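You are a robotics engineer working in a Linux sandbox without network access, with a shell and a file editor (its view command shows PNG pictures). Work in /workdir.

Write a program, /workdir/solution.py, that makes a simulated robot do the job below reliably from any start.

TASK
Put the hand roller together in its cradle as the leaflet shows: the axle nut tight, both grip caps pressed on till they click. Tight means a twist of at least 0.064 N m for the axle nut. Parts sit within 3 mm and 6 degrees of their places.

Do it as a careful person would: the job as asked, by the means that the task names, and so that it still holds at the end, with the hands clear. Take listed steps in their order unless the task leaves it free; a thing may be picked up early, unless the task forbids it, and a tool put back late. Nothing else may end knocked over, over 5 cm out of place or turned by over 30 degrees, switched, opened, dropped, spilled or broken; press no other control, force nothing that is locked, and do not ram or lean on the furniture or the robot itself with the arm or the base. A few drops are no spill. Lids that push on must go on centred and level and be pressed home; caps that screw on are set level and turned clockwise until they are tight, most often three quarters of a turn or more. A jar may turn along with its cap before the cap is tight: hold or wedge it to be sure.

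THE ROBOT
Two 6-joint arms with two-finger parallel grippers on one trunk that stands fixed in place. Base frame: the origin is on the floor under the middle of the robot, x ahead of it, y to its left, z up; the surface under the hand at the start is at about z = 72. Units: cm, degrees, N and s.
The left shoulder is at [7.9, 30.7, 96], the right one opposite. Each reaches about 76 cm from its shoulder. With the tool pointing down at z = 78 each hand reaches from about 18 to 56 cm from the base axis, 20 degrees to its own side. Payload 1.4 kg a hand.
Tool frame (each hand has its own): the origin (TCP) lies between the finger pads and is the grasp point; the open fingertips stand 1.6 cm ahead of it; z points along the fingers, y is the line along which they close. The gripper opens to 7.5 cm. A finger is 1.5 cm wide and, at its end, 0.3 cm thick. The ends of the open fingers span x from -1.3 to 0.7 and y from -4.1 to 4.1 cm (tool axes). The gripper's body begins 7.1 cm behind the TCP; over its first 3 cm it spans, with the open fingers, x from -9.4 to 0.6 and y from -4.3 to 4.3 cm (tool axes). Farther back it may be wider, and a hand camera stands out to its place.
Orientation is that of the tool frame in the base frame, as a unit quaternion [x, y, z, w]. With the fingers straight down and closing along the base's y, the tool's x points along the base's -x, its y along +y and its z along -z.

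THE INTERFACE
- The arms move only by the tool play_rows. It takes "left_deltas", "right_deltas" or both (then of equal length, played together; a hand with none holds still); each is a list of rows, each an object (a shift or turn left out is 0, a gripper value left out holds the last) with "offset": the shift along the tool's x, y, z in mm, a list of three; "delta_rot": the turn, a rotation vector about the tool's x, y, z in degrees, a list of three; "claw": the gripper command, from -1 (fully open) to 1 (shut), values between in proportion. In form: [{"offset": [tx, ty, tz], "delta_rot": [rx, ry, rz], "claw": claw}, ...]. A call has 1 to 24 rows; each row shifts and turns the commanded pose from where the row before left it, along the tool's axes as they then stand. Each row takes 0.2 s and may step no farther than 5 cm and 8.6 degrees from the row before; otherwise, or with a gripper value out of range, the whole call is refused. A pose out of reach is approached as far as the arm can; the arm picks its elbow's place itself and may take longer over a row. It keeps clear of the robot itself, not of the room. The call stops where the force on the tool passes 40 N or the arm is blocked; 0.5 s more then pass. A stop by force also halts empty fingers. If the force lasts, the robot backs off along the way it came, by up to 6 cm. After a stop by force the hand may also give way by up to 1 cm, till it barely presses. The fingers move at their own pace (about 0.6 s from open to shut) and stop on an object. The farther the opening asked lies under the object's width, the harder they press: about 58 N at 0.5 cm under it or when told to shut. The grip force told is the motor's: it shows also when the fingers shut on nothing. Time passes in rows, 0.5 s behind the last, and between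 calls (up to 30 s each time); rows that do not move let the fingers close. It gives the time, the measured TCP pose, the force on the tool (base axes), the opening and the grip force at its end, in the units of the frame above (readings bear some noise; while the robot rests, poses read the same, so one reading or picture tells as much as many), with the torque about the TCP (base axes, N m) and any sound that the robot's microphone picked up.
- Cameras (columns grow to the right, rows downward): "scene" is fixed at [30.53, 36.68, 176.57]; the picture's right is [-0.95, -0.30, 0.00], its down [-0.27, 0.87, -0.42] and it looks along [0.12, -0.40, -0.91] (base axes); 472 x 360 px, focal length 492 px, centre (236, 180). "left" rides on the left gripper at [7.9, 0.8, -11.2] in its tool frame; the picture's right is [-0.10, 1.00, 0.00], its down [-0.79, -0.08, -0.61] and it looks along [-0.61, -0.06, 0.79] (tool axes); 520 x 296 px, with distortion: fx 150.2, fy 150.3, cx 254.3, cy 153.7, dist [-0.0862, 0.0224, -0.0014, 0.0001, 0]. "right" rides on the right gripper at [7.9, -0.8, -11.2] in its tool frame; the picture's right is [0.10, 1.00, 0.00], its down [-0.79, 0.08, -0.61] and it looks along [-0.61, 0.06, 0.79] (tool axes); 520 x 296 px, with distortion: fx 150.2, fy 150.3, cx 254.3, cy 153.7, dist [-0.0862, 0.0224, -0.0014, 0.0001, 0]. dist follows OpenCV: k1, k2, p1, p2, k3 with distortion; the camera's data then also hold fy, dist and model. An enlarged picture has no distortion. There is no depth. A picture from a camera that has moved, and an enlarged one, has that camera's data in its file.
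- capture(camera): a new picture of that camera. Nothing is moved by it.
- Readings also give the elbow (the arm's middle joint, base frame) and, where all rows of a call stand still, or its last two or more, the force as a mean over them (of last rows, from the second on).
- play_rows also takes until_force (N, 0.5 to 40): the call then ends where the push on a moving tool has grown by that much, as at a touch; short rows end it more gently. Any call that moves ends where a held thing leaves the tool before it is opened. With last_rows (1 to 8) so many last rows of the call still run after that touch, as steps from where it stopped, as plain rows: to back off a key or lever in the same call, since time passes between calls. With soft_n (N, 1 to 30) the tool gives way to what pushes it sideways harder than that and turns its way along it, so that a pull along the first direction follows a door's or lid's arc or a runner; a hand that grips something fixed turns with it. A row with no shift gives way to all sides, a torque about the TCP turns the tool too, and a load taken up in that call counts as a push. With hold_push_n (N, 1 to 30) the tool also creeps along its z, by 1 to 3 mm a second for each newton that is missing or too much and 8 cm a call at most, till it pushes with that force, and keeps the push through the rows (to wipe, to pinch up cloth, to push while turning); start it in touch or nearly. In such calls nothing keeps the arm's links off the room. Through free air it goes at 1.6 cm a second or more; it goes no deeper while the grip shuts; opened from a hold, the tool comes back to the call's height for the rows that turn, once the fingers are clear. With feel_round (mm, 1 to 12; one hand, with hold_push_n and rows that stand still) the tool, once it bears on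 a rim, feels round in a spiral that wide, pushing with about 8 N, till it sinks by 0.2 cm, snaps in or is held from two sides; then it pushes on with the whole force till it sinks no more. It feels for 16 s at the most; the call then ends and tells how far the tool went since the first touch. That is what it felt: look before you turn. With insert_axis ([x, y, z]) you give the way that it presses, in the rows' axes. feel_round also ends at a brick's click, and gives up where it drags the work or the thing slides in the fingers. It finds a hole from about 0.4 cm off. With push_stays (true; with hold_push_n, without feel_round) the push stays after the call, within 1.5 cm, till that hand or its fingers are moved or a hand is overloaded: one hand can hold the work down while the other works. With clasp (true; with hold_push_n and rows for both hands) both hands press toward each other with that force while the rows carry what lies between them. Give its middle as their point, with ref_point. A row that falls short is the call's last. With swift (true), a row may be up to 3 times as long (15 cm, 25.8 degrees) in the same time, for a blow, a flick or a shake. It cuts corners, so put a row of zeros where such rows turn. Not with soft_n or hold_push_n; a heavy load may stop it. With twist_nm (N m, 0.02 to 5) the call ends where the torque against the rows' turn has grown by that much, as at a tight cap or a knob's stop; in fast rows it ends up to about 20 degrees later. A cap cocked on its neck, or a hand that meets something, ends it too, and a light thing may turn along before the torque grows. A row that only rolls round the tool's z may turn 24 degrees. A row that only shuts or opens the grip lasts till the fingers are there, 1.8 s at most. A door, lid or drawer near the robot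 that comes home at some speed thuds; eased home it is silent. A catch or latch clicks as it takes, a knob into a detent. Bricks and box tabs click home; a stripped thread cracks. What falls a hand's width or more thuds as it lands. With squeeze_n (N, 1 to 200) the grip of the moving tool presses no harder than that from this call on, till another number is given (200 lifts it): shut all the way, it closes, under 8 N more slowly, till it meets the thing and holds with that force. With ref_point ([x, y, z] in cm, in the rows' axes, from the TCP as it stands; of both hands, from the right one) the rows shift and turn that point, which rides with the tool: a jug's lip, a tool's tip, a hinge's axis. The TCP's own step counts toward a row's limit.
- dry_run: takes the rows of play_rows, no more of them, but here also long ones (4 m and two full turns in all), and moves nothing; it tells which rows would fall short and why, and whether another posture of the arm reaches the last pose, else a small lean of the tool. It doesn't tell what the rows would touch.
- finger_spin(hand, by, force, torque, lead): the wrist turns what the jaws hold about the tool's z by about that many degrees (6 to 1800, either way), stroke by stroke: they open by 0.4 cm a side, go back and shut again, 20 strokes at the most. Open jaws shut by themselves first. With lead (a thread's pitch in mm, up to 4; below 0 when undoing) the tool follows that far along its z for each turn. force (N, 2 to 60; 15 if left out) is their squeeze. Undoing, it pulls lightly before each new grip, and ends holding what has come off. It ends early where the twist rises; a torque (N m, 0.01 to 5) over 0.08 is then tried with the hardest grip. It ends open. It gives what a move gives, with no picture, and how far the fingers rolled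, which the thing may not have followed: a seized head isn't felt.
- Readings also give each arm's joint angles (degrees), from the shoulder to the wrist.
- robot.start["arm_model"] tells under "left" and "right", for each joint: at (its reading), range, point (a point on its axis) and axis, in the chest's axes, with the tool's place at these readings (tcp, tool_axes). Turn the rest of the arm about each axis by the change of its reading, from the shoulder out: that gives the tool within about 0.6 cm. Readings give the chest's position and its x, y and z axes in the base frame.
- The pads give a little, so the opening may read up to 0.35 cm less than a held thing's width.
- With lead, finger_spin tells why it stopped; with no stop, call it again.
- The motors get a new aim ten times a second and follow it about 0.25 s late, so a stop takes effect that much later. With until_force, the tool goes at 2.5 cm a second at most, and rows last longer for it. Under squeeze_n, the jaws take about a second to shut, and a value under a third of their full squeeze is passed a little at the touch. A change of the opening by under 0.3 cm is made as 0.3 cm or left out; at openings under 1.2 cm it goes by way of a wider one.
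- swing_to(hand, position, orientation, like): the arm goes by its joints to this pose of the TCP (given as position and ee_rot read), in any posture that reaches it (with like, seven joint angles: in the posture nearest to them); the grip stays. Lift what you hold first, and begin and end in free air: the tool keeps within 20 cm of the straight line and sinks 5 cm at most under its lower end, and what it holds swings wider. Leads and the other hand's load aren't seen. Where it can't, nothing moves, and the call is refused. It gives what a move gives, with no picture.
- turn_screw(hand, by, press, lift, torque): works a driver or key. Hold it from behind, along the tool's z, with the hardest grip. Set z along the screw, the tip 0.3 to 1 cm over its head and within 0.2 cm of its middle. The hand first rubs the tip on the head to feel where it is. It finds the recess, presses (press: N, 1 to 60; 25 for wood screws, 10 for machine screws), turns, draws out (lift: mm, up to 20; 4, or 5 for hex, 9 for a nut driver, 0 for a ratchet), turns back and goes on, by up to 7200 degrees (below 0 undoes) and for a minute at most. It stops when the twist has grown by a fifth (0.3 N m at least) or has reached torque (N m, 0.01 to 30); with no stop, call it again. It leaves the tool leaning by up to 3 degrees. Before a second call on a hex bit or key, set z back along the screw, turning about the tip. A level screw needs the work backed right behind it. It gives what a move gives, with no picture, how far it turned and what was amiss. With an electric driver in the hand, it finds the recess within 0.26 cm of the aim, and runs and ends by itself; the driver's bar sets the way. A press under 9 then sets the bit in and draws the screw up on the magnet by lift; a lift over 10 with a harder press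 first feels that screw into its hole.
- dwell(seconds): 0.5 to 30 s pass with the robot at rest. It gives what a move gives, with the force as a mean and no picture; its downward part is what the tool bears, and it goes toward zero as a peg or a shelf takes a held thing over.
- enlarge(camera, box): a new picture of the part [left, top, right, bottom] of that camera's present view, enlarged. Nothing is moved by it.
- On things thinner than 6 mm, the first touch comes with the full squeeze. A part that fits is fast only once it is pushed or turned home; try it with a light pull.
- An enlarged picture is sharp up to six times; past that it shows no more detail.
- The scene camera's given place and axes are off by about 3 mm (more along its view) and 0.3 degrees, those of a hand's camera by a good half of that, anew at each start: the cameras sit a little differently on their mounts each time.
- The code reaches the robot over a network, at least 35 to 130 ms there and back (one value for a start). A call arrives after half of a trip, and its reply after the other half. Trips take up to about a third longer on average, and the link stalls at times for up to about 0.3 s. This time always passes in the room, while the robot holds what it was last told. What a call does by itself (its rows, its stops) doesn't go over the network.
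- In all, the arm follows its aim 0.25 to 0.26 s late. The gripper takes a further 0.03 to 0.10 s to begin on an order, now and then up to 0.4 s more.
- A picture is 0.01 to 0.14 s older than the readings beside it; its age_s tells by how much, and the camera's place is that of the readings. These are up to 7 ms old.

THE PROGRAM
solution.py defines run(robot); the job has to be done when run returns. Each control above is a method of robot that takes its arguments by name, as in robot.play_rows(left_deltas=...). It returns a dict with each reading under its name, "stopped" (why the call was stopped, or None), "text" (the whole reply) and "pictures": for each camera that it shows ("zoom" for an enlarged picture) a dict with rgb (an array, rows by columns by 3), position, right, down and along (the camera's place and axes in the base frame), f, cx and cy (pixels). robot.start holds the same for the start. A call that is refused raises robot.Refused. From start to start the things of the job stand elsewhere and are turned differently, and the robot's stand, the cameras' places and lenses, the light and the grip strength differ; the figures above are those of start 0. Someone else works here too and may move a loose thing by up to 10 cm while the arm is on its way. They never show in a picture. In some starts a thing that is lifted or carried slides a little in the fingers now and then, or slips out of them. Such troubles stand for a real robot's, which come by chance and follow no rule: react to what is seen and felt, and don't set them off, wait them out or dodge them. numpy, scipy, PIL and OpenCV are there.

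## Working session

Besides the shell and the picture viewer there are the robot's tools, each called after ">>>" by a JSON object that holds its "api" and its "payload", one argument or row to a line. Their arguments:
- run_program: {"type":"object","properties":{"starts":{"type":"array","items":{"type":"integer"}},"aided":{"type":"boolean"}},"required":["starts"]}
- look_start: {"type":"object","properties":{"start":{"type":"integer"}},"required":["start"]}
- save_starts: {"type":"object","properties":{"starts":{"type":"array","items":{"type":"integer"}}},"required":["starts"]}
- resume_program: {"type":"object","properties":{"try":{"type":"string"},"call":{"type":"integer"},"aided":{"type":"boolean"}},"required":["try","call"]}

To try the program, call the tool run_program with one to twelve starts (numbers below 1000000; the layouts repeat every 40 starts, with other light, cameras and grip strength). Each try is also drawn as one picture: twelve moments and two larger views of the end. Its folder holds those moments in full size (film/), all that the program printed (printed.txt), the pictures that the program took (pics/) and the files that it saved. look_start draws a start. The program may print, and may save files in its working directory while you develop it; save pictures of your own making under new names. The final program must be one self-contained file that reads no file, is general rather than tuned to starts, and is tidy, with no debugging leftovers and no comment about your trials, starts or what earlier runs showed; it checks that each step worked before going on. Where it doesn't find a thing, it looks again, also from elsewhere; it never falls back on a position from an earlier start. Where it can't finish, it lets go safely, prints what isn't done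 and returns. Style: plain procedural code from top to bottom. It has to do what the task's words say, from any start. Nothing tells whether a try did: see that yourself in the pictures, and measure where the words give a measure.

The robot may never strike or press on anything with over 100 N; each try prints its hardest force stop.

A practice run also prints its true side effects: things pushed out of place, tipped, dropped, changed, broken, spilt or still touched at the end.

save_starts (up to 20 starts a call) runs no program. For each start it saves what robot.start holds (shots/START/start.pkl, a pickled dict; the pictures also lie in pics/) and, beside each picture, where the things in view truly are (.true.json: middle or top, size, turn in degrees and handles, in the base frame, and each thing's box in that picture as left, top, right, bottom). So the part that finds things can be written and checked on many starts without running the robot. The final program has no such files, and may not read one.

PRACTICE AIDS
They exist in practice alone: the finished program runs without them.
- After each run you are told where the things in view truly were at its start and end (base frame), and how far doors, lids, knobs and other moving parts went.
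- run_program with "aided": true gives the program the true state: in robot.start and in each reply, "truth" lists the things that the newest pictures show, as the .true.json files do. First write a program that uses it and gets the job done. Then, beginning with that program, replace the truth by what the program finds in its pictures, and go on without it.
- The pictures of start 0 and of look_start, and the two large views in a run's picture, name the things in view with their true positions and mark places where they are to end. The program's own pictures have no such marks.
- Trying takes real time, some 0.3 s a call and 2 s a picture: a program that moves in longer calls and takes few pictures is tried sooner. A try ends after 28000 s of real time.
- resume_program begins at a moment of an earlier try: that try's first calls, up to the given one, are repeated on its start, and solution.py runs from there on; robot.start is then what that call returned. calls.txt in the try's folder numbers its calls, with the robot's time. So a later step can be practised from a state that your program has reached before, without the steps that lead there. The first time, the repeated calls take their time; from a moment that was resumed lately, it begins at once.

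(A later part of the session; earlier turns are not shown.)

View /workdir/pics/a.png

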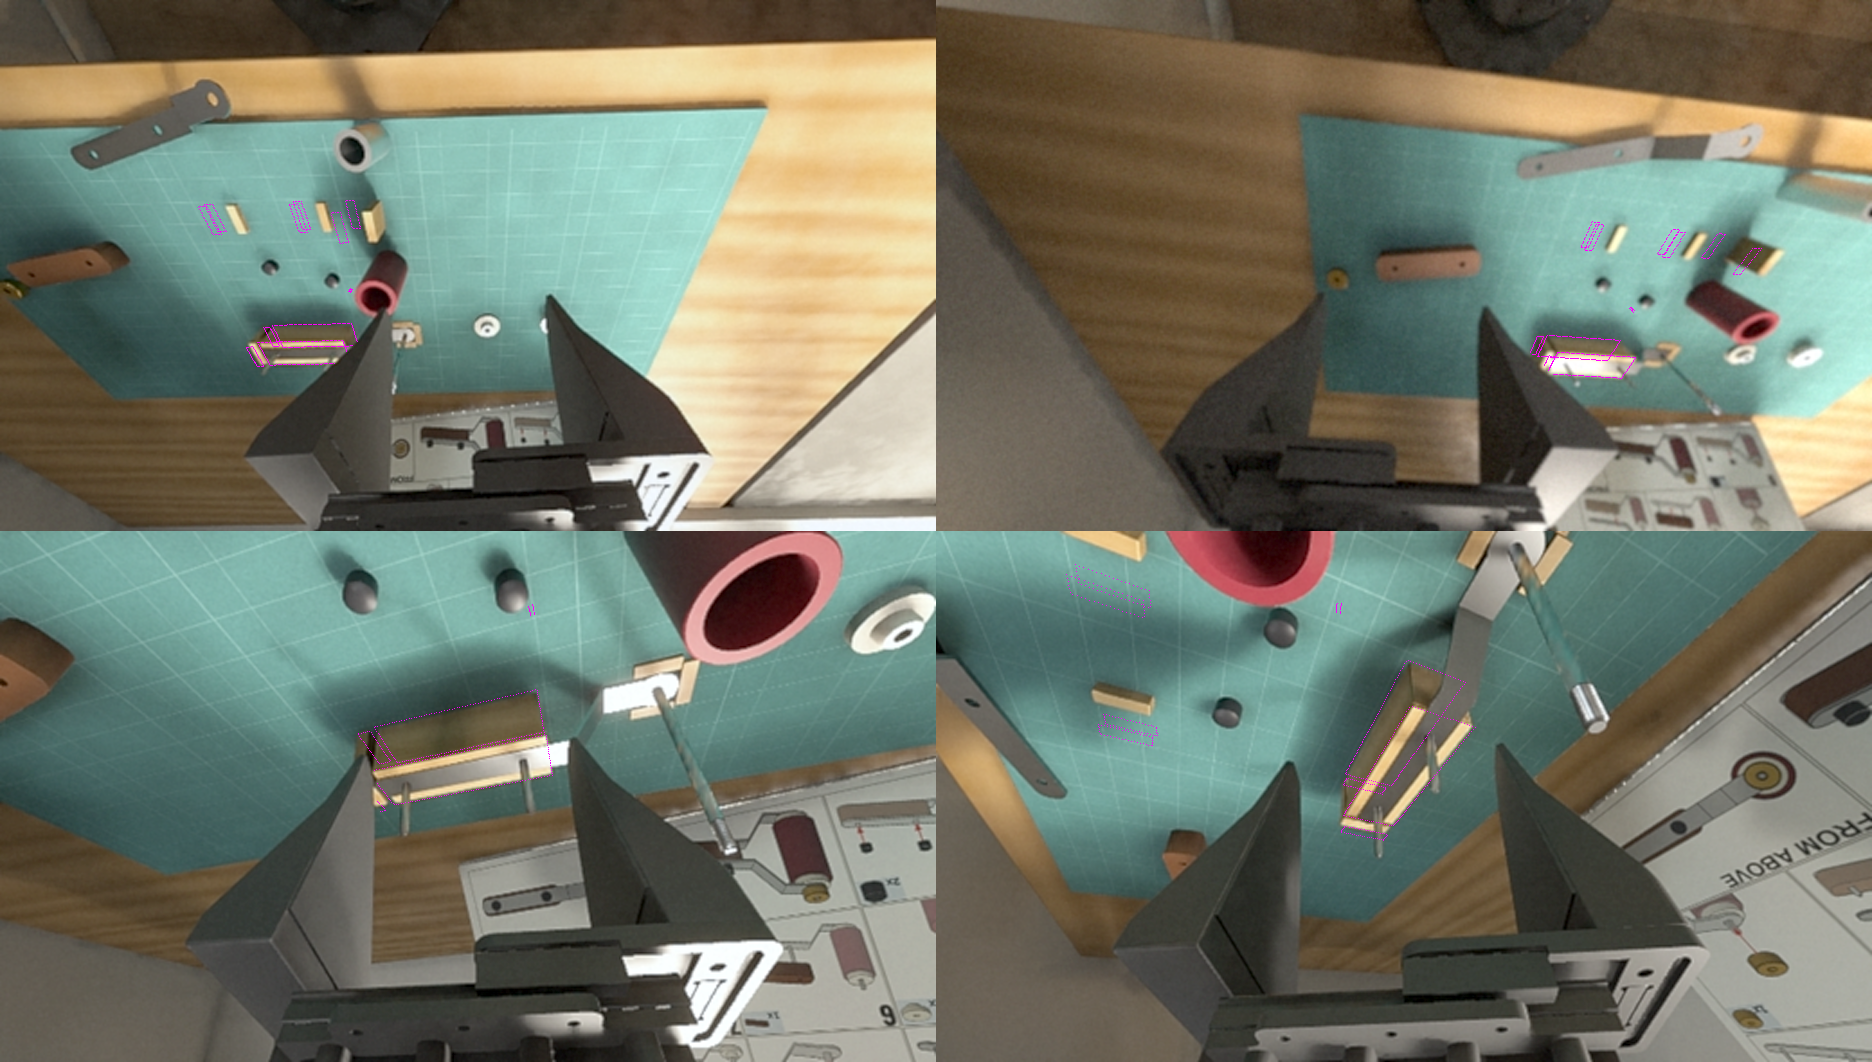

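```bash
cd /workdir; ls -la . src dev runs; wc -l src/*.py dev/*.py; cat src/a_head.py src/b_arm.py
```

```text
.:
total 36
drwxr-xr-x  8 agent agent 4096 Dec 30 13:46 .
drwxr-xr-x 22 root  root  4096 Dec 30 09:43 ..
drwxr-xr-x  3 agent agent 4096 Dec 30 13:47 dev
drwxr-xr-x  2 agent agent 4096 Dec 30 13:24 pics
drwxr-xr-x 10 agent agent 4096 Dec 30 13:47 runs
drwxr-xr-x 22 agent agent 4096 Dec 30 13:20 shots
-rw-r--r--  1 agent agent 2486 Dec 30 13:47 solution.py
drwxr-xr-x  2 agent agent 4096 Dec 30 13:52 src
drwxr-xr-x  3 agent agent 4096 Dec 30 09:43 start0

dev:
total 8036
drwxr-xr-x 3 agent agent    4096 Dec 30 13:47 .
drwxr-xr-x 8 agent agent    4096 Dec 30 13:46 ..
drwxr-xr-x 2 agent agent    4096 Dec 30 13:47 __pycache__
-rw-r--r-- 1 agent agent    2054 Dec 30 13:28 base.py
-rw-r--r-- 1 agent agent 2317026 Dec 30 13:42 fit_006_start0.pkl
-rw-r--r-- 1 agent agent 2218608 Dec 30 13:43 fit_006_start1.pkl
-rw-r--r-- 1 agent agent    6480 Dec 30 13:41 grid.py
-rw-r--r-- 1 agent agent    2734 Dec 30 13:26 kin.py
-rw-r--r-- 1 agent agent     922 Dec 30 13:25 kin0.py
-rw-r--r-- 1 agent agent    3427 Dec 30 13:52 lib.py
-rw-r--r-- 1 agent agent 3640928 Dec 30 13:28 ortho9.npy
-rw-r--r-- 1 agent agent     618 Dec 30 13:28 sheet.py
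-rw-r--r-- 1 agent agent    1039 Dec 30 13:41 t_grid.py
-rw-r--r-- 1 agent agent    2510 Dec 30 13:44 t_model.py

runs:
total 40
drwxr-xr-x 10 agent agent 4096 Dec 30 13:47 .
drwxr-xr-x  8 agent agent 4096 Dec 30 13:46 ..
drwxr-xr-x  3 agent agent 4096 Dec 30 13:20 002_start1
drwxr-xr-x  4 agent agent 4096 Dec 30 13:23 003_start0
drwxr-xr-x  4 agent agent 4096 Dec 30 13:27 004_start0
drwxr-xr-x  4 agent agent 4096 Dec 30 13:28 005_start9
drwxr-xr-x  4 agent agent 4096 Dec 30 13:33 006_start0
drwxr-xr-x  4 agent agent 4096 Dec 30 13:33 006_start1
drwxr-xr-x  4 agent agent 4096 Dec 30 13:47 007_start1
drwxr-xr-x  4 agent agent 4096 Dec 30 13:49 008_start1

src:
total 44
drwxr-xr-x 2 agent agent  4096 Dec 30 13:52 .
drwxr-xr-x 8 agent agent  4096 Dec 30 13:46 ..
-rw-r--r-- 1 agent agent  2264 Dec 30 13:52 a_head.py
-rw-r--r-- 1 agent agent  7952 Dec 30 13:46 b_arm.py
-rw-r--r-- 1 agent agent  9557 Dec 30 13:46 c_grid.py
-rw-r--r-- 1 agent agent 12033 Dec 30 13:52 d_shapes.py
   89 src/a_head.py
  185 src/b_arm.py
  189 src/c_grid.py
  234 src/d_shapes.py
   44 dev/base.py
  133 dev/grid.py
   53 dev/kin.py
   16 dev/kin0.py
   59 dev/lib.py
   13 dev/sheet.py
   20 dev/t_grid.py
   43 dev/t_model.py
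 1078 total
"""Puts the hand roller together in its cradle.

All places are in the mat's frame: origin in the middle of the mat's top, axes
along those of the robot's base, lengths in cm.  Poses are 4 x 4 matrices.
The hand cameras find their own pose from the grid printed on the mat, and
each such fix refines a model of how the arms differ from their readings.
"""
import cv2
import numpy as np
from scipy.ndimage import gaussian_filter1d
from scipy.spatial import ConvexHull

HANDS = ("left", "right")
UP = np.array([0.0, 0.0, 1.0])
MAT_HALF = np.array([16.5, 39.0])
MAT_HEIGHT = 72.6
TABLE = -0.6

world = {}
arms = {}


class Trouble(Exception):
    """A step that did not work."""


# ---------------------------------------------------------------- poses

def unit(v):
    v = np.asarray(v, float)
    return v / np.maximum(np.linalg.norm(v, axis=-1, keepdims=True), 1e-12)


def rot(vector):
    return cv2.Rodrigues(np.asarray(vector, float))[0]


def rotvec(R):
    return cv2.Rodrigues(np.array(R[:3, :3], float))[0].ravel()


def pose(p=(0, 0, 0), R=np.eye(3)):
    T = np.eye(4)
    T[:3, :3], T[:3, 3] = R, p
    return T


def inverse(T):
    return pose(-T[:3, :3].T @ T[:3, 3], T[:3, :3].T)


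def carry(T, points):
    return np.asarray(points, float) @ T[:3, :3].T + T[:3, 3]


def shifted(T, offset):
    return pose(T[:3, 3] + offset, T[:3, :3])


def twisted(T, twist, pivot=None):
    """T turned about the pivot (its origin if none) by twist[3:], then shifted by twist[:3]."""
    pivot = T[:3, 3] if pivot is None else pivot
    R = rot(twist[3:])
    return pose(pivot + R @ (T[:3, 3] - pivot) + twist[:3], R @ T[:3, :3])


def twist_between(A, B, pivot=None):
    pivot = A[:3, 3] if pivot is None else pivot
    D = B @ inverse(A)
    return np.r_[carry(D, pivot) - pivot, rotvec(D)]


def turn(axis, degrees):
    return rot(np.eye(3)["xyz".index(axis)] * np.radians(degrees))


def facing(azimuth, pitch=0.0, lean=0.0):
    """Tool axes: fingers down, swung towards the azimuth by pitch and sideways by lean."""
    return turn("z", azimuth) @ turn("x", lean) @ turn("y", 180 - pitch)


def angle_between(a, b):
    return np.degrees(np.arccos(np.clip(unit(a) @ unit(b), -1, 1)))


def heading(v):
    return np.degrees(np.arctan2(v[1], v[0]))


# ---------------------------------------------------------------- arm kinematics

UPPER_ARM, FOREARM, WRIST_LINK, SHOULDER_OUT = 26.4, 25.225, 7.4, 2.0
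WRIST_IN_TOOL = np.array([-4.4, 0.0, -16.633])
ELBOW_STRAIGHT = np.radians(13.77)
JOINT_LOW = np.radians([-140, -86, 14, -87, -86, -117])
JOINT_HIGH = np.radians([140, 116, 173, 87, 86, 117])


def arm_base(hand):
    return np.array([6.0, 30.0 if hand == "left" else -30.0, 96.0]) - world["origin"]


def joints_for(hand, T):
    """Joint angles for tool poses of any leading shape, and the reach left to spare."""
    R, z = T[..., :3, :3], T[..., :3, 2]
    wrist = T[..., :3, 3] + R @ WRIST_IN_TOOL - arm_base(hand)
    yaw = np.arctan2(wrist[..., 1], wrist[..., 0])
    out = np.stack([np.cos(yaw), np.sin(yaw), 0 * yaw], -1)
    side = np.arcsin(np.clip(np.sum(z * np.cross(UP, out), -1), -1, 1))
    dip = np.arctan2(np.sum(z * out, -1), z[..., 2]) % (2 * np.pi)
    u = np.sum(wrist * out, -1) - SHOULDER_OUT - WRIST_LINK * np.sin(dip)
    v = wrist[..., 2] - WRIST_LINK * np.cos(dip)
    span = np.hypot(u, v)
    bend = np.arccos(np.clip((span ** 2 - UPPER_ARM ** 2 - FOREARM ** 2) / (2 * UPPER_ARM * FOREARM), -1, 1))
    shoulder = np.arctan2(u, v) - np.arctan2(FOREARM * np.sin(bend), UPPER_ARM + FOREARM * np.cos(bend))
    elbow = bend + ELBOW_STRAIGHT
    x0 = out * np.cos(dip)[..., None] - UP * np.sin(dip)[..., None]
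    roll = np.arctan2(np.sum(R[..., 0] * np.cross(z, x0), -1), np.sum(R[..., 0] * x0, -1))
    return np.stack([yaw, shoulder, elbow, dip - shoulder - elbow, side, roll], -1), UPPER_ARM + FOREARM - span


def chain(hand, q):
    """Tool pose for joint angles, with a point on each joint's axis and that axis."""
    out = np.array([np.cos(q[0]), np.sin(q[0]), 0.0])
    across = np.cross(UP, out)
    dip = q[1] + q[2] + q[3]
    points = [arm_base(hand), arm_base(hand) + SHOULDER_OUT * out]
    for length, angle in ((UPPER_ARM, q[1]), (FOREARM, q[1] + q[2] - ELBOW_STRAIGHT), (WRIST_LINK, dip)):
        points.append(points[-1] + length * (np.sin(angle) * out + np.cos(angle) * UP))
    x0 = out * np.cos(dip) - UP * np.sin(dip)
    z = np.cos(q[4]) * (np.sin(dip) * out + np.cos(dip) * UP) + np.sin(q[4]) * across
    x = np.cos(q[5]) * x0 + np.sin(q[5]) * np.cross(z, x0)
    R = np.c_[x, np.cross(z, x), z]
    axes = np.array([UP, across, across, across, -x0, z])
    return pose(points[-1] - R @ WRIST_IN_TOOL, R), np.array(points + points[-1:]), axes


def room_left(hand, T):
    """How far inside the arm's limits poses lie, roughly in cm; below zero is out of reach."""
    q, spare = joints_for(hand, T)
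    return np.minimum(spare, 15 * np.minimum(q - JOINT_LOW, JOINT_HIGH - q).min(-1))


# ---------------------------------------------------------------- how the arm differs from its readings
# The model's terms: joint offsets, sag of four joints, play of the first joint,
# a shift of the base, a shift of the camera on its mount, and a passing rest.

MODEL_MEAN = np.r_[np.zeros(6), np.radians([0.35, 0.1, 0.8, 2.8]), np.radians(-0.12), np.zeros(12)]
MODEL_SPREAD = np.r_[np.radians([1, 1.5, 1.5, 1.5, 1.5, 3]), np.radians([0.4, 0.5, 0.7, 0.7]), np.radians(0.04),
                     0.5, 0.5, 0.15, 0.15, 0.15, 0.2, 0.06, 0.08, 0.06, np.radians([0.2, 0.15, 0.12])]
MOUNT, REST = slice(14, 17), slice(17, 23)


def model_terms(hand, read):
    T, points, axes = chain(hand, joints_for(hand, read)[0])
    J = np.r_[np.cross(axes, T[:3, 3] - points).T, axes.T]
    weight_at = points[4] + 8 * T[:3, 2]
    load = np.sum(axes * np.cross(weight_at - points, -UP), 1) / 30
    return np.c_[J, J[:, 1:5] * load[1:5], J[:, 0] * arms[hand]["play"], np.eye(6, 3), np.zeros((6, 3)), np.eye(6)]


def true_of(hand, read):
    return twisted(read, model_terms(hand, read) @ arms[hand]["model"])


def read_of(hand, true):
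    read = true
    for _ in range(4):
        read = twisted(read, twist_between(true_of(hand, read), true, read[:3, 3]))
    return read


def tool(hand):
    """Where the tool truly is."""
    return true_of(hand, arms[hand]["read"])


def mount(hand):
    """The camera's pose in the tool's frame."""
    return shifted(arms[hand]["mount"], arms[hand]["model"][MOUNT])


def update_model(hand, A, residual, noise):
    arm = arms[hand]
    gain = arm["cov"] @ A.T @ np.linalg.inv(A @ arm["cov"] @ A.T + noise)
    arm["model"] = arm["model"] + gain @ residual
    cov = arm["cov"] - gain @ A @ arm["cov"]
    arm["cov"] = (cov + cov.T) / 2


def camera_terms(hand):
    A = model_terms(hand, arms[hand]["read"])
    A[:3, MOUNT] = tool(hand)[:3, :3]
    return A


def fade_rest(hand, moved):
    arm = arms[hand]
    keep = np.ones(len(MODEL_MEAN))
    keep[REST] = np.exp(-moved / 12)
    arm["model"] = arm["model"] * keep
    arm["cov"] = arm["cov"] * np.outer(keep, keep) + np.diag((1 - keep ** 2) * MODEL_SPREAD ** 2)


# ---------------------------------------------------------------- moving

def read_pose(reply, hand):
    x, y, z, w = unit(reply[hand + "_ee_rot"])
    R = rot(unit([x, y, z]) * 2 * np.arctan2(np.linalg.norm([x, y, z]), w))
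    return pose(np.array(reply[hand + "_position"]) - world["origin"], R)


def take_in(reply):
    world["reply"] = reply
    for hand in HANDS:
        if hand + "_position" in reply:
            arm, read = arms[hand], read_pose(reply, hand)
            step = twist_between(arm["read"], read)
            swing = joints_for(hand, read)[0][0] - joints_for(hand, arm["read"])[0][0]
            arm["play"] = np.clip(arm["play"] + swing / np.radians(0.12), -1, 1)
            fade_rest(hand, np.linalg.norm(step[:3]) + 15 * np.linalg.norm(step[3:]))
            arm.update(read=read, width=reply[hand + "_grip_width"], force=np.array(reply[hand + "_contact_force"]))
    return reply


def camera_pose(picture):
    u, _, vt = np.linalg.svd(np.c_[picture["right"], picture["down"], picture["along"]])
    return pose(np.array(picture["position"]) - world["origin"], u @ vt)


def wake(robot):
    world.update(robot=robot, origin=np.array([0.0, 0.0, MAT_HEIGHT]))
    for hand in HANDS:
        read, picture = read_pose(robot.start, hand), robot.start["pictures"][hand]
        arms[hand] = dict(read=read, command=read, play=0.0, model=MODEL_MEAN.copy(), cov=np.diag(MODEL_SPREAD ** 2),
                          mount=inverse(read) @ camera_pose(picture), size=np.array(picture["rgb"].shape[1::-1]),
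                          lens=(picture["f"], np.array([picture["cx"], picture["cy"]])), held=None)
    take_in(robot.start)


def play(hand, commands, claw=None, **options):
    """Runs through commanded poses, one row each."""
    arm = arms[hand]
    for first in range(0, len(commands), 24):
        rows = []
        for T in commands[first:first + 24]:
            step = inverse(arm["command"]) @ T
            rows.append({"offset": (10 * step[:3, 3]).tolist(), "delta_rot": np.degrees(rotvec(step)).tolist()})
            arm["command"] = T
        if claw is not None:
            rows[0]["claw"] = float(claw)
        reply = take_in(world["robot"].play_rows(**{hand + "_deltas": rows}, **options))
        if reply["stopped"]:
            arm["command"] = arm["read"]
            break
    return reply


def line(A, B, step=3.0, degrees=7.0):
    twist = twist_between(A, B)
    n = int(np.ceil(max(np.linalg.norm(twist[:3]) / step, np.degrees(np.linalg.norm(twist[3:])) / degrees, 1)))
    return [twisted(A, twist * k / n) for k in range(1, n + 1)]


def sweep(hand, A, B):
    """The way from A to B by the joints, in steps that one row may take."""
    qa, qb = joints_for(hand, A)[0], joints_for(hand, B)[0]
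    fine = [chain(hand, qa + (qb - qa) * s)[0] for s in np.linspace(0, 1, 9)]
    pace = max(max(np.linalg.norm(t[:3]) / 3.5, np.degrees(np.linalg.norm(t[3:])) / 7)
               for t in map(twist_between, fine, fine[1:]))
    n = int(np.ceil(max(8 * pace, 1)))
    return [chain(hand, qa + (qb - qa) * k / n)[0] for k in range(1, n)] + [B]
```

```bash
cd /workdir; cat src/c_grid.py src/d_shapes.py
```

```text
# ---------------------------------------------------------------- pictures

def project(view, points):
    d = (np.asarray(points, float) - view["T"][:3, 3]) @ view["T"][:3, :3]
    return view["centre"] + view["f"] * d[..., :2] / np.maximum(d[..., 2:], 0.5)


def depth_of(view, points):
    return (np.asarray(points, float) - view["T"][:3, 3]) @ view["T"][:3, 2]


def rays(view, pixels):
    flat = (np.asarray(pixels, float) - view["centre"]) / view["f"]
    return np.concatenate([flat, np.ones(flat.shape[:-1] + (1,))], -1) @ view["T"][:3, :3].T


def on_plane(view, pixels, z):
    d, eye = rays(view, pixels), view["T"][:3, 3]
    return eye + d * (z - eye[2]) / np.minimum(d[..., 2:], -1e-3)


def in_picture(view, points, margin=4):
    uv = project(view, points)
    size = np.array(view["rgb"].shape[1::-1])
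    return (depth_of(view, points) > 2) & np.all((uv > margin) & (uv < size - 1 - margin), -1)


def pixel_motion(view, points):
    """How the pixels of points move as the points do: n x 2 x 3."""
    d = (points - view["T"][:3, 3]) @ view["T"][:3, :3]
    J = np.zeros((len(points), 2, 3))
    J[:, 0, 0] = J[:, 1, 1] = 1
    J[:, :, 2] = -d[:, :2] / d[:, 2:]
    return (J * (view["f"] / d[:, 2])[:, None, None]) @ view["T"][:3, :3].T


def sample(image, pixels):
    shape = pixels.shape[:-1]
    where = np.clip(pixels, -9999, 9999).reshape(-1, shape[-1], 2).astype(np.float32)
    return cv2.remap(image, where, None, cv2.INTER_LINEAR).reshape(shape + image.shape[2:])


def make_view(picture, T):
    image = picture["rgb"].astype(np.float32)
    red, green, blue = cv2.split(cv2.GaussianBlur(image, (0, 0), 1.2) + 4)
    teal = ((green - red) / (green + red) > 0.07) & (blue > red)
    inner = cv2.erode(teal.astype(np.uint8), np.ones((7, 7), np.uint8), borderValue=0).astype(np.float32)
    light = np.log(image @ np.float32([0.45, 0.3, 0.25]) + 10)
    blur = max(1.0, picture["f"] / 400)
    ridge = cv2.GaussianBlur(light, (0, 0), 0.9 * blur) - cv2.GaussianBlur(light, (0, 0), 2.4 * blur)
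    return dict(rgb=picture["rgb"], T=T, f=picture["f"], centre=np.array([picture["cx"], picture["cy"]]) - 0.5,
                teal=teal, inner=inner, ridge=np.clip(ridge, -0.05, 0.05) * inner)


def snap(hand, zoom, aim=None):
    """An enlarged picture round a point (else round the fingertips), posed by the arm's model."""
    arm = arms[hand]
    T = tool(hand) @ mount(hand)
    aim = carry(tool(hand), [0.5, 0, 3.0]) if aim is None else aim
    half = arm["size"] / (2 * zoom)
    middle = np.clip(project(dict(T=T, f=arm["lens"][0], centre=arm["lens"][1]), aim), half, arm["size"] - half)
    box = [int(round(b)) for b in (*(middle - half), *(middle + half))]
    picture = world["robot"].enlarge(camera=hand, box=box)["pictures"]["zoom"]
    return dict(make_view(picture, T), hand=hand, tool=tool(hand), width=arm["width"])


# ---------------------------------------------------------------- the camera's pose from the mat's grid

GRID_X = 15.5 - 2 * np.arange(16) + np.array([-4, 1, 1, 0, 0, 0, 0, -4, 0, 0, 0, -4, 0, 0, 0, 0]) / 100
GRID_Y = 38.0 - 2 * np.arange(39) + np.array([-4, 0, 1, 4, 5, -3, -1, 1, 4, -1, 1, 2, 4, -3, -1, 1, -1, -1, 0, 2, 4, -2,
                                              -3, 1, -2, -1, 1, 3, -4, -2, 0, 2, -3, -1, 1, 3, -4, -1, 1]) / 100
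GRID_MIDDLES = np.array([(x, y - 1, 0) for x in GRID_X for y in GRID_Y[:-1]]
                        + [(x - 1, y, 0) for x in GRID_X[:-1] for y in GRID_Y])
GRID_WAYS = np.array([(0, 1.0, 0)] * (16 * 38) + [(1.0, 0, 0)] * (15 * 39))


def grid_search(view, span):
    """Rough camera pose, but for whole grid cells: the turn that lines the grid up, then height and phase."""
    rows, columns = np.nonzero(view["inner"])
    if len(rows) < 1500:
        return None
    weight, d = view["ridge"][rows, columns], rays(view, np.c_[columns, rows])
    keep = np.nonzero((weight > np.percentile(weight, 80)) & (unit(d)[:, 2] < -0.3))[0]
    if len(keep) < 300:
        return None
    keep = keep[::max(1, len(keep) // 6000)]
    weight, d = weight[keep], d[keep]
    steps = np.radians(np.arange(-span, span + 0.01, 0.4))
    sharpness = np.zeros((2, len(steps), len(steps)))
    for i, yaw in enumerate(steps):
        turned = d @ rot(UP * yaw).T
        for axis in (0, 1):
            for j, tilt in enumerate(steps):
                bins = np.arctan2(turned[:, axis], -turned @ rot(np.eye(3)[axis] * tilt)[2]) * view["f"] / 1.5
                counts = np.bincount((bins - bins.min()).astype(int), weight)
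                sharpness[axis, i, j] = np.sum((counts - gaussian_filter1d(counts, 3)) ** 2)
    i = np.argmax(sharpness.max(2).sum(0))
    R = rot([*steps[sharpness[:, i].argmax(1)], 0]) @ rot(UP * steps[i])
    T, d = twisted(view["T"], np.r_[0, 0, 0, rotvec(R)], view["tool"][:3, 3]), d @ R.T
    options = []
    for rise in np.arange(-2, 2.01, 0.08):
        hits = T[:2, 3] - d[:, :2] * (T[2, 3] + rise) / d[:, 2:] - [1.5, 0]
        folds = [gaussian_filter1d(np.bincount((h % 2 * 20).astype(int) % 40, weight, 40), 1, mode="wrap") for h in hits.T]
        options.append((sum(f.max() for f in folds), [1 - ((f.argmax() + 0.5) / 20 + 1) % 2 for f in folds] + [rise]))
    return shifted(T, max(options)[1])


def grid_marks(view, reach):
    """Where the grid's lines lie near where they are expected."""
    shown = in_picture(view, GRID_MIDDLES)
    points, ways = GRID_MIDDLES[shown], GRID_WAYS[shown]
    if len(points) < 8:
        return None
    J = pixel_motion(view, points)
    along = np.einsum("nij,nj->ni", J, ways)
    normals = unit(along[:, ::-1] * [-1, 1])
    spacing = 2 * np.abs(np.einsum("ni,nij,nj->n", normals, J, np.cross(ways, UP)))
    offsets = np.arange(-np.ceil(reach) - 1, np.ceil(reach) + 1.01, 0.5)
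    track = project(view, points[:, None] + np.linspace(-0.85, 0.85, 25)[:, None] * ways[:, None])
    band = (track[:, None] + offsets[:, None, None] * normals[:, None, None]).reshape(len(points), -1, 2)
    profile, cover = (sample(view[k], band).reshape(len(points), len(offsets), -1).mean(2) for k in ("ridge", "inner"))
    profile[np.abs(offsets) > np.maximum(0.4 * spacing, 1.6)[:, None]] = -1
    n, k = np.arange(len(points)), np.clip(profile.argmax(1), 1, len(offsets) - 2)
    a, b, c = profile[n, k - 1], profile[n, k], profile[n, k + 1]
    good = (b >= np.maximum(a, c)) & (np.minimum(a, c) > -1) & (b > 0.002) & (cover[n, k] > 0.6) & (spacing > 6)
    found = project(view, points) + normals * (offsets[k] + 0.25 * (a - c) / np.minimum(a - 2 * b + c, -1e-9))[:, None]
    weight = np.clip(b / 0.012, 0, 1) ** 2 * np.clip(np.linalg.norm(along, axis=1) / 15, 0, 1)
    expected = np.sum((cover[:, len(offsets) // 2] > 0.6) & (spacing > 6))
    return points[good], normals[good], found[good], weight[good], expected


def grid_fit(view, T, spread):
    """Camera pose that lays the grid on its picture and the covariance of that, or None."""
    pivot, start, scale = view["tool"][:3, 3], T, max(1.0, view["f"] / 300)
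    prior = np.linalg.inv(spread)
    for reach in (7, 4, 2, 1.5):
        marks = grid_marks(dict(view, T=T), reach * scale)
        if marks is None or len(marks[0]) < 12:
            return None
        points, normals, found, weight, expected = marks
        for k in range(4):
            posed = dict(view, T=T)
            miss = np.sum((found - project(posed, points)) * normals, 1) / scale
            g = np.einsum("ni,nij->nj", normals, pixel_motion(posed, points)) / scale
            A = -np.c_[g, np.cross(points - pivot, g)]
            w = weight / 0.35 ** 2 / (1 + (miss / max(reach / (2 + k), 0.4)) ** 2) ** 2
            H = A.T @ (A * w[:, None])
            T = twisted(T, np.linalg.solve(H + prior, A.T @ (w * miss) - prior @ twist_between(start, T, pivot)), pivot)
    hits = np.sum(np.abs(miss) < 0.6)
    if hits < max(12, 0.5 * expected):
        return None
    return T, np.linalg.inv(H + prior / 100)


def learn_from(view, fit):
    hand, pivot = view["hand"], view["tool"][:3, 3]
    noise = fit[1] + np.diag([0.005] * 3 + [0.0002] * 3) ** 2
    update_model(hand, camera_terms(hand), twist_between(view["T"], fit[0], pivot), noise)
    view.update(tool=tool(hand), T=tool(hand) @ mount(hand), fixed=True)


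def look(hand, zoom=1.8, aim=None):
    """A picture whose camera pose is fixed by the grid where that can be seen."""
    view = dict(snap(hand, zoom, aim), fixed=False)
    A = camera_terms(hand)
    spread = 4 * A @ arms[hand]["cov"] @ A.T + np.diag([0.1] * 3 + [0.004] * 3) ** 2
    fit = grid_fit(view, view["T"], spread)
    if fit is None:
        rough = grid_search(view, 3)
        fit = None if rough is None else grid_fit(view, rough, spread)
    if fit is not None and np.abs(twist_between(view["T"], fit[0], view["tool"][:3, 3])[:3]).max() < 0.9:
        learn_from(view, fit)
    return view


def mat_middle(view, T):
    """Where the mat's middle lies, to whole grid cells, going by its outline."""
    height, width = view["teal"].shape
    pixels = np.mgrid[2:width:4, 2:height:4].reshape(2, -1).T
    pixels = pixels[unit(rays(dict(view, T=T), pixels))[:, 2] < -0.25]
    points = on_plane(dict(view, T=T), pixels, 0)[:, :2]
    vote = np.where(view["teal"][pixels[:, 1], pixels[:, 0]], 1.0, -0.4)
    seen = points[vote > 0]
    guess = 2 * np.round(np.median(seen, 0) / 2)
    inside = [np.abs(points[:, k] - guess[k] - np.arange(-40, 41, 2)[:, None]) < MAT_HALF[k] for k in (0, 1)]
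    score = (inside[0] * vote) @ inside[1].T
    return guess + 2 * np.array(np.unravel_index(score.argmax(), score.shape)) - 40


# ---------------------------------------------------------------- shapes
# A shape has convex solids (their planes), edges (points and tangents), round
# posts (x, y, radius, bottom, top) and a skin of points for keeping clear of it.

def planes_of(points):
    return np.unique(np.round(ConvexHull(np.array(points, float)).equations, 5), axis=0)


def ring(radius, z, x=0.0, y=0.0, first=0, last=360, n=24):
    angles = np.radians(np.linspace(first, last, n + 1))
    return np.c_[x + radius * np.cos(angles), y + radius * np.sin(angles), np.full(n + 1, z)]


def brick(x, y, z):
    return np.array([(a, b, c) for a in x for b in y for c in z], float)


def drum(radius, bottom, top, x=0.0, y=0.0):
    return np.r_[ring(radius, bottom, x, y), ring(radius, top, x, y)]


def along_lines(lines, spacing):
    points, tangents = [], []
    for corners in lines:
        corners = np.array(corners, float)
        run = np.r_[0, np.cumsum(np.linalg.norm(np.diff(corners, axis=0), axis=1))]
        n = int(np.ceil(run[-1] / spacing)) + 4
        at = [np.stack([np.interp((np.arange(n) + 0.5) * run[-1] / n + d, run, c) for c in corners.T], 1) for d in (-0.03, 0, 0.03)]
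        points.append(at[1])
        tangents.append(unit(at[2] - at[0]))
    return np.concatenate(points), np.concatenate(tangents)


def skin_of(corners, spacing=0.45):
    hull, points = ConvexHull(corners), []
    for a, b, c in corners[hull.simplices]:
        n = int(np.ceil(2 * max(np.linalg.norm(b - a), np.linalg.norm(c - a), np.linalg.norm(c - b)) / spacing))
        i, j = np.triu_indices(n + 1)
        points.append(a + np.outer(i / n, b - a) + np.outer(1 - j / n, c - a))
    points = np.concatenate(points)
    return points[np.unique(np.round(points / spacing), axis=0, return_index=True)[1]]


def make_shape(solids, lines, posts=(), spacing=0.16):
    solids = [np.array(s, float) for s in solids] + [drum(r, z0, z1, x, y) for x, y, r, z0, z1 in posts]
    corners = np.concatenate(solids)
    return dict(solids=[planes_of(s) for s in solids], edges=along_lines(lines, spacing), posts=posts, corners=corners,
                skin=np.concatenate([skin_of(s) for s in solids]), middle=(corners.min(0) + corners.max(0)) / 2)


def turned_shape(sections, rims, solids=(), spacing=0.16):
    return make_shape(solids, [ring(r, z, n=72) for r, z in rims], [(0, 0, *s) for s in sections], spacing)


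def grip_shape():
    def outline(z):
        arcs = [ring(0.7, z, x, y, a, a + 90, 6) for x, y, a in ((4.5, 0.6, 0), (-4.5, 0.6, 90), (-4.5, -0.6, 180), (4.5, -0.6, 270))]
        return np.concatenate(arcs + [arcs[0][:1]])
    holes = [ring(0.3, z, x) for x in (-3.4, 3.4) for z in (0, 2.2)]
    return make_shape([np.r_[outline(0), outline(2.2)]], [outline(0), outline(2.2)] + holes, spacing=0.25)


def strip_shape(head, handle, holes=(), posts=()):
    """A cranked steel strip along x with its head at x = 0; head and handle are the heights of its underside."""
    lines, solids = [], []
    for dz in (0, 0.2):
        side = np.array([(0.63, 0.9, head + dz), (2.9, 0.9, head + dz), (5.0, 0.9, handle + dz), (15.6, 0.9, handle + dz)])
        lines += [side, side * [1, -1, 1], ring(1.1, head + dz, 0, 0, 55, 305), ring(0.9, handle + dz, 15.6, 0, -90, 90)]
        lines += [[p, p * [1, -1, 1]] for p in side[1:3]]
        lines += [ring(r, (handle if x else head) + dz, x) for x, r in holes]
    solids += [drum(1.1, head, head + 0.2), brick((0, 2.9), (-0.9, 0.9), (head, head + 0.2)),
               np.r_[brick([2.9], (-0.9, 0.9), (head, head + 0.2)), brick([5.0], (-0.9, 0.9), (handle, handle + 0.2))],
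               np.r_[brick([5.0], (-0.9, 0.9), (handle, handle + 0.2)), drum(0.9, handle, handle + 0.2, 15.6)]]
    return make_shape(solids, lines, posts, spacing=0.25)


def fixtures_shape():
    """The cradle and the three rests that stand on the mat."""
    blocks = [((3.5, 7.5), (-10.2, -0.4), (0, 3.55)), ((4.0, 7.0), (-11.2, -10.4), (0, 3.9)),
              ((3.55, 7.45), (4.7, 7.9), (0, 0.2)), ((-10.3, -7.7), (5.3, 6.1), (0, 4.0)),
              ((-10.3, -7.7), (0.0, 0.8), (0, 0.8)), ((-10.3, -7.7), (-8.4, -7.6), (0, 0.8))]
    return make_shape([brick(*b) for b in blocks], [[(0, 0, -1), (0, 1, -1)]])


PIN_AT = (7.8, 14.6)
AXLE_TOP, PIN_TOP = 10.15, 6.8
SHAPES = dict(
    bush=turned_shape([(1.5, 0, 0.7), (0.8, 0.7, 1.35)], [(1.5, 0), (1.5, 0.7), (0.8, 0.7), (0.7, 1.5), (0.345, 0), (0.345, 1.5)],
                      [drum(0.7, 1.35, 1.5)]),
    core=turned_shape([(1.25, 0, 7)], [(r, z) for r in (1.25, 0.85) for z in (0, 7)]),
    sleeve=turned_shape([(1.9, 0, 7)], [(r, z) for r in (1.87, 1.38) for z in (0, 7)], spacing=0.2),
    nut=turned_shape([(1.1, 0, 1)], [(r, z) for r in (1.08, 0.31) for z in (0, 1)], spacing=0.12),
    cap=turned_shape([(0.7, 0, 1.0)], [(0.7, 0), (0.7, 1.0), (0.25, 0)], [drum(0.4, 1.0, 1.2)], spacing=0.1),
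    grip=grip_shape(),
    arm=strip_shape(3.2, 0, holes=[(0, 0.35)] + [(x, 0.3) for x in PIN_AT]),
    frame=strip_shape(0, 3.2, posts=[(0, 0, 0.3, 0.2, AXLE_TOP - 0.15)] + [(x, 0, 0.25, 3.4, PIN_TOP - 0.3) for x in PIN_AT]),
    fixtures=fixtures_shape())

FINGER = [np.r_[brick((-0.65, 0.55), (0, 0.17), [1.6]), brick([0.55], (0, 0.72), [-1.2]), brick([-3.85], (0, 0.5), [-1.2])],
          np.r_[brick([0.55], (0, 0.72), [-1.2]), brick([-3.85], (0, 0.5), [-1.2]), brick([-9.4], (0, 1.2), [-4.4]),
                brick((-9.4, 0.55), (0, 2.35), (-5.3, -7.1))]]
PALM = [brick((-9.4, 0.6), (-5, 5), (-10, -6.3)), brick((-7.6, -1.2), (-3.2, 3.2), (-21, -10)),
        brick((-1.2, 7), (-1.4, 1.4), (-13.5, -11.3)), brick((6.3, 10), (-2.5, 2.5), (-14, -10))]
FINGER_PLANES, PALM_PLANES = [planes_of(s) for s in FINGER], [planes_of(s) for s in PALM]


def hand_corners(width):
    finger = np.concatenate(FINGER) + [0, width / 2, 0]
    return np.concatenate([finger, finger * [1, -1, 1]] + PALM)


def hand_solids(width):
    finger = [p - np.outer(p[:, 1], [0, 0, 0, width / 2]) for p in FINGER_PLANES]
    return finger + [p * [1, -1, 1, 1] for p in finger] + PALM_PLANES[:1]


def distance_to(solids, points):
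    """Roughly how far points lie outside the solids."""
    return np.min([(points @ p[:, :3].T + p[:, 3]).max(-1) for p in solids], 0)


def hidden_by(solids, T, points, eye, grow):
    """Which points the solids, standing at T and grown a little, hide from the eye."""
    points, eye = carry(inverse(T), points), carry(inverse(T), eye)
    hidden = np.zeros(len(points), bool)
    for planes in solids:
        a = points @ planes[:, :3].T + planes[:, 3] - grow
        slope = planes[:, :3] @ eye + planes[:, 3] - grow - a
        t = -a / np.where(np.abs(slope) < 1e-9, 1e-9, slope)
        hidden |= np.maximum(np.where(slope < 0, t, -9).max(1), 0) < np.minimum(np.where(slope >= 0, t, 9).min(1), 1)
    return hidden


def unhidden(view, points, others):
    eye = view["T"][:3, 3]
    seen = in_picture(view, points) & ~hidden_by(hand_solids(view["width"]), view["tool"], points, eye, 0.07)
    for kind, T in others:
        if seen.any():
            seen[seen] = ~hidden_by(SHAPES[kind]["solids"], T, points[seen], eye, 0.03)
    return seen


def own_edges(shape, eye):
    """The edges and outlines of a shape that face an eye given in its own frame."""
    points, tangents = [shape["edges"][0]], [shape["edges"][1]]
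    for x, y, radius, bottom, top in shape["posts"]:
        towards = eye[:2] - [x, y]
        half = np.arccos(min(radius / max(np.linalg.norm(towards), 1e-6), 1))
        z = np.linspace(bottom + 0.08, top - 0.08, int(min((top - bottom) / 0.12, 24)) + 2)
        for angle in np.arctan2(towards[1], towards[0]) + np.array([-half, half]):
            points.append(np.c_[0 * z + x + radius * np.cos(angle), 0 * z + y + radius * np.sin(angle), z])
            tangents.append(np.tile(UP, (len(z), 1)))
    points, tangents = np.concatenate(points), np.concatenate(tangents)
    facing_eye = ~hidden_by(shape["solids"], np.eye(4), points, eye, -0.02)
    return points[facing_eye], tangents[facing_eye]


# ---------------------------------------------------------------- fitting shapes to pictures

def tones(view):
    if "tones" not in view:
        view["tones"] = cv2.GaussianBlur(np.log(view["rgb"].astype(np.float32) + 25), (0, 0), 0.7)
    return view["tones"]


def shown_edges(view, shape, T, others):
    """Edge points in the shape's frame that the view shows, with their normals in the picture."""
    points, tangents = own_edges(shape, carry(inverse(T), view["T"][:3, 3]))
    seen = unhidden(view, carry(T, points), others) if "width" in view else in_picture(view, carry(T, points))
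    points, tangents = points[seen], tangents[seen]
    along = np.einsum("nij,nj->ni", pixel_motion(view, carry(T, points)), tangents @ T[:3, :3].T)
    return points, unit(along[:, ::-1] * [-1, 1])


def edge_profiles(view, pixels, normals, reach):
    """Edge strength across each point, in steps of half a pixel."""
    offsets = np.arange(-np.ceil(reach) - 1.5, np.ceil(reach) + 1.6, 0.5)
    across = pixels[:, None] + offsets[:, None] * normals[:, None]
    sideways = normals[:, None, ::-1] * [-1, 1]
    colour = sum(sample(tones(view), across + s * sideways) for s in (-1.5, 0, 1.5)) / 3
    return offsets[2:-2], np.linalg.norm(colour[:, 4:] - colour[:, :-4], axis=2)


def edge_marks(view, shape, T, others, reach):
    points, normals = shown_edges(view, shape, T, others)
    if len(points) < 5:
        return None
    pixels = project(view, carry(T, points))
    offsets, strength = edge_profiles(view, pixels, normals, reach)
    a, b, c = strength[:, :-2], strength[:, 1:-1], strength[:, 2:]
    liking = np.where((b >= a) & (b > c), np.sqrt(np.minimum(b, 0.6)) * np.exp(-(offsets[1:-1] / reach) ** 2), 0)
    n, k = np.arange(len(points)), liking.argmax(1)
    a, b, c = a[n, k], b[n, k], c[n, k]
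    shift = offsets[1:-1][k] + 0.25 * (a - c) / np.minimum(a - 2 * b + c, -1e-9)
    weight = np.clip((b - 0.06) / 0.2, 0, 1) * (liking[n, k] > 0)
    return points, normals, pixels + normals * np.clip(shift, -50, 50)[:, None], weight


def fit_shape(views, shape, T, spread, others=(), reach=0.2, expected=None):
    """Pose that lays a shape's edges on the pictures, the share of edges found, and the covariance.

    spread is the covariance of a twist about the shape's middle, round the expected pose."""
    expected = T if expected is None else expected
    prior, share, H = np.linalg.inv(spread), 0.0, np.zeros((6, 6))
    for stage in (1.0, 0.55, 0.3, 0.0):
        sets = []
        for view in views:
            pixels_per_cm = view["f"] / max(depth_of(view, carry(T, shape["middle"])), 5)
            window = max(stage * reach * pixels_per_cm, 1.8)
            marks = edge_marks(view, shape, T, others, window)
            sets += [] if marks is None else [(view, window, *marks)]
        if not sets:
            break
        for k in range(3):
            pivot, H, b, hits = carry(T, shape["middle"]), np.zeros((6, 6)), np.zeros(6), []
            for view, window, points, normals, found, weight in sets:
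                placed = carry(T, points)
                miss = np.sum((found - project(view, placed)) * normals, 1)
                g = np.einsum("ni,nij->nj", normals, pixel_motion(view, placed))
                A = np.c_[g, np.cross(placed - pivot, g)]
                w = weight / (1 + (miss / max(window / (1.5 + k), 1.0)) ** 2) ** 2 / 0.5 ** 2 * min(1, 30 / len(points))
                H, b = H + A.T @ (A * w[:, None]), b + A.T @ (w * miss)
                hits.append((weight > 0.15) & (np.abs(miss) < 1.2))
            T = twisted(T, np.linalg.solve(H + prior, b - prior @ twist_between(expected, T, pivot)), pivot)
            share = np.concatenate(hits).mean()
    return T, share, np.linalg.inv(H + prior)


def spread_of(shift, degrees, axes=np.eye(3)):
    """Covariance of a twist with these deviations along and about the given axes."""
    R = np.kron(np.eye(2), axes)
    return R @ np.diag(np.r_[np.ones(3) * shift, np.ones(3) * np.radians(degrees)] ** 2) @ R.T
```

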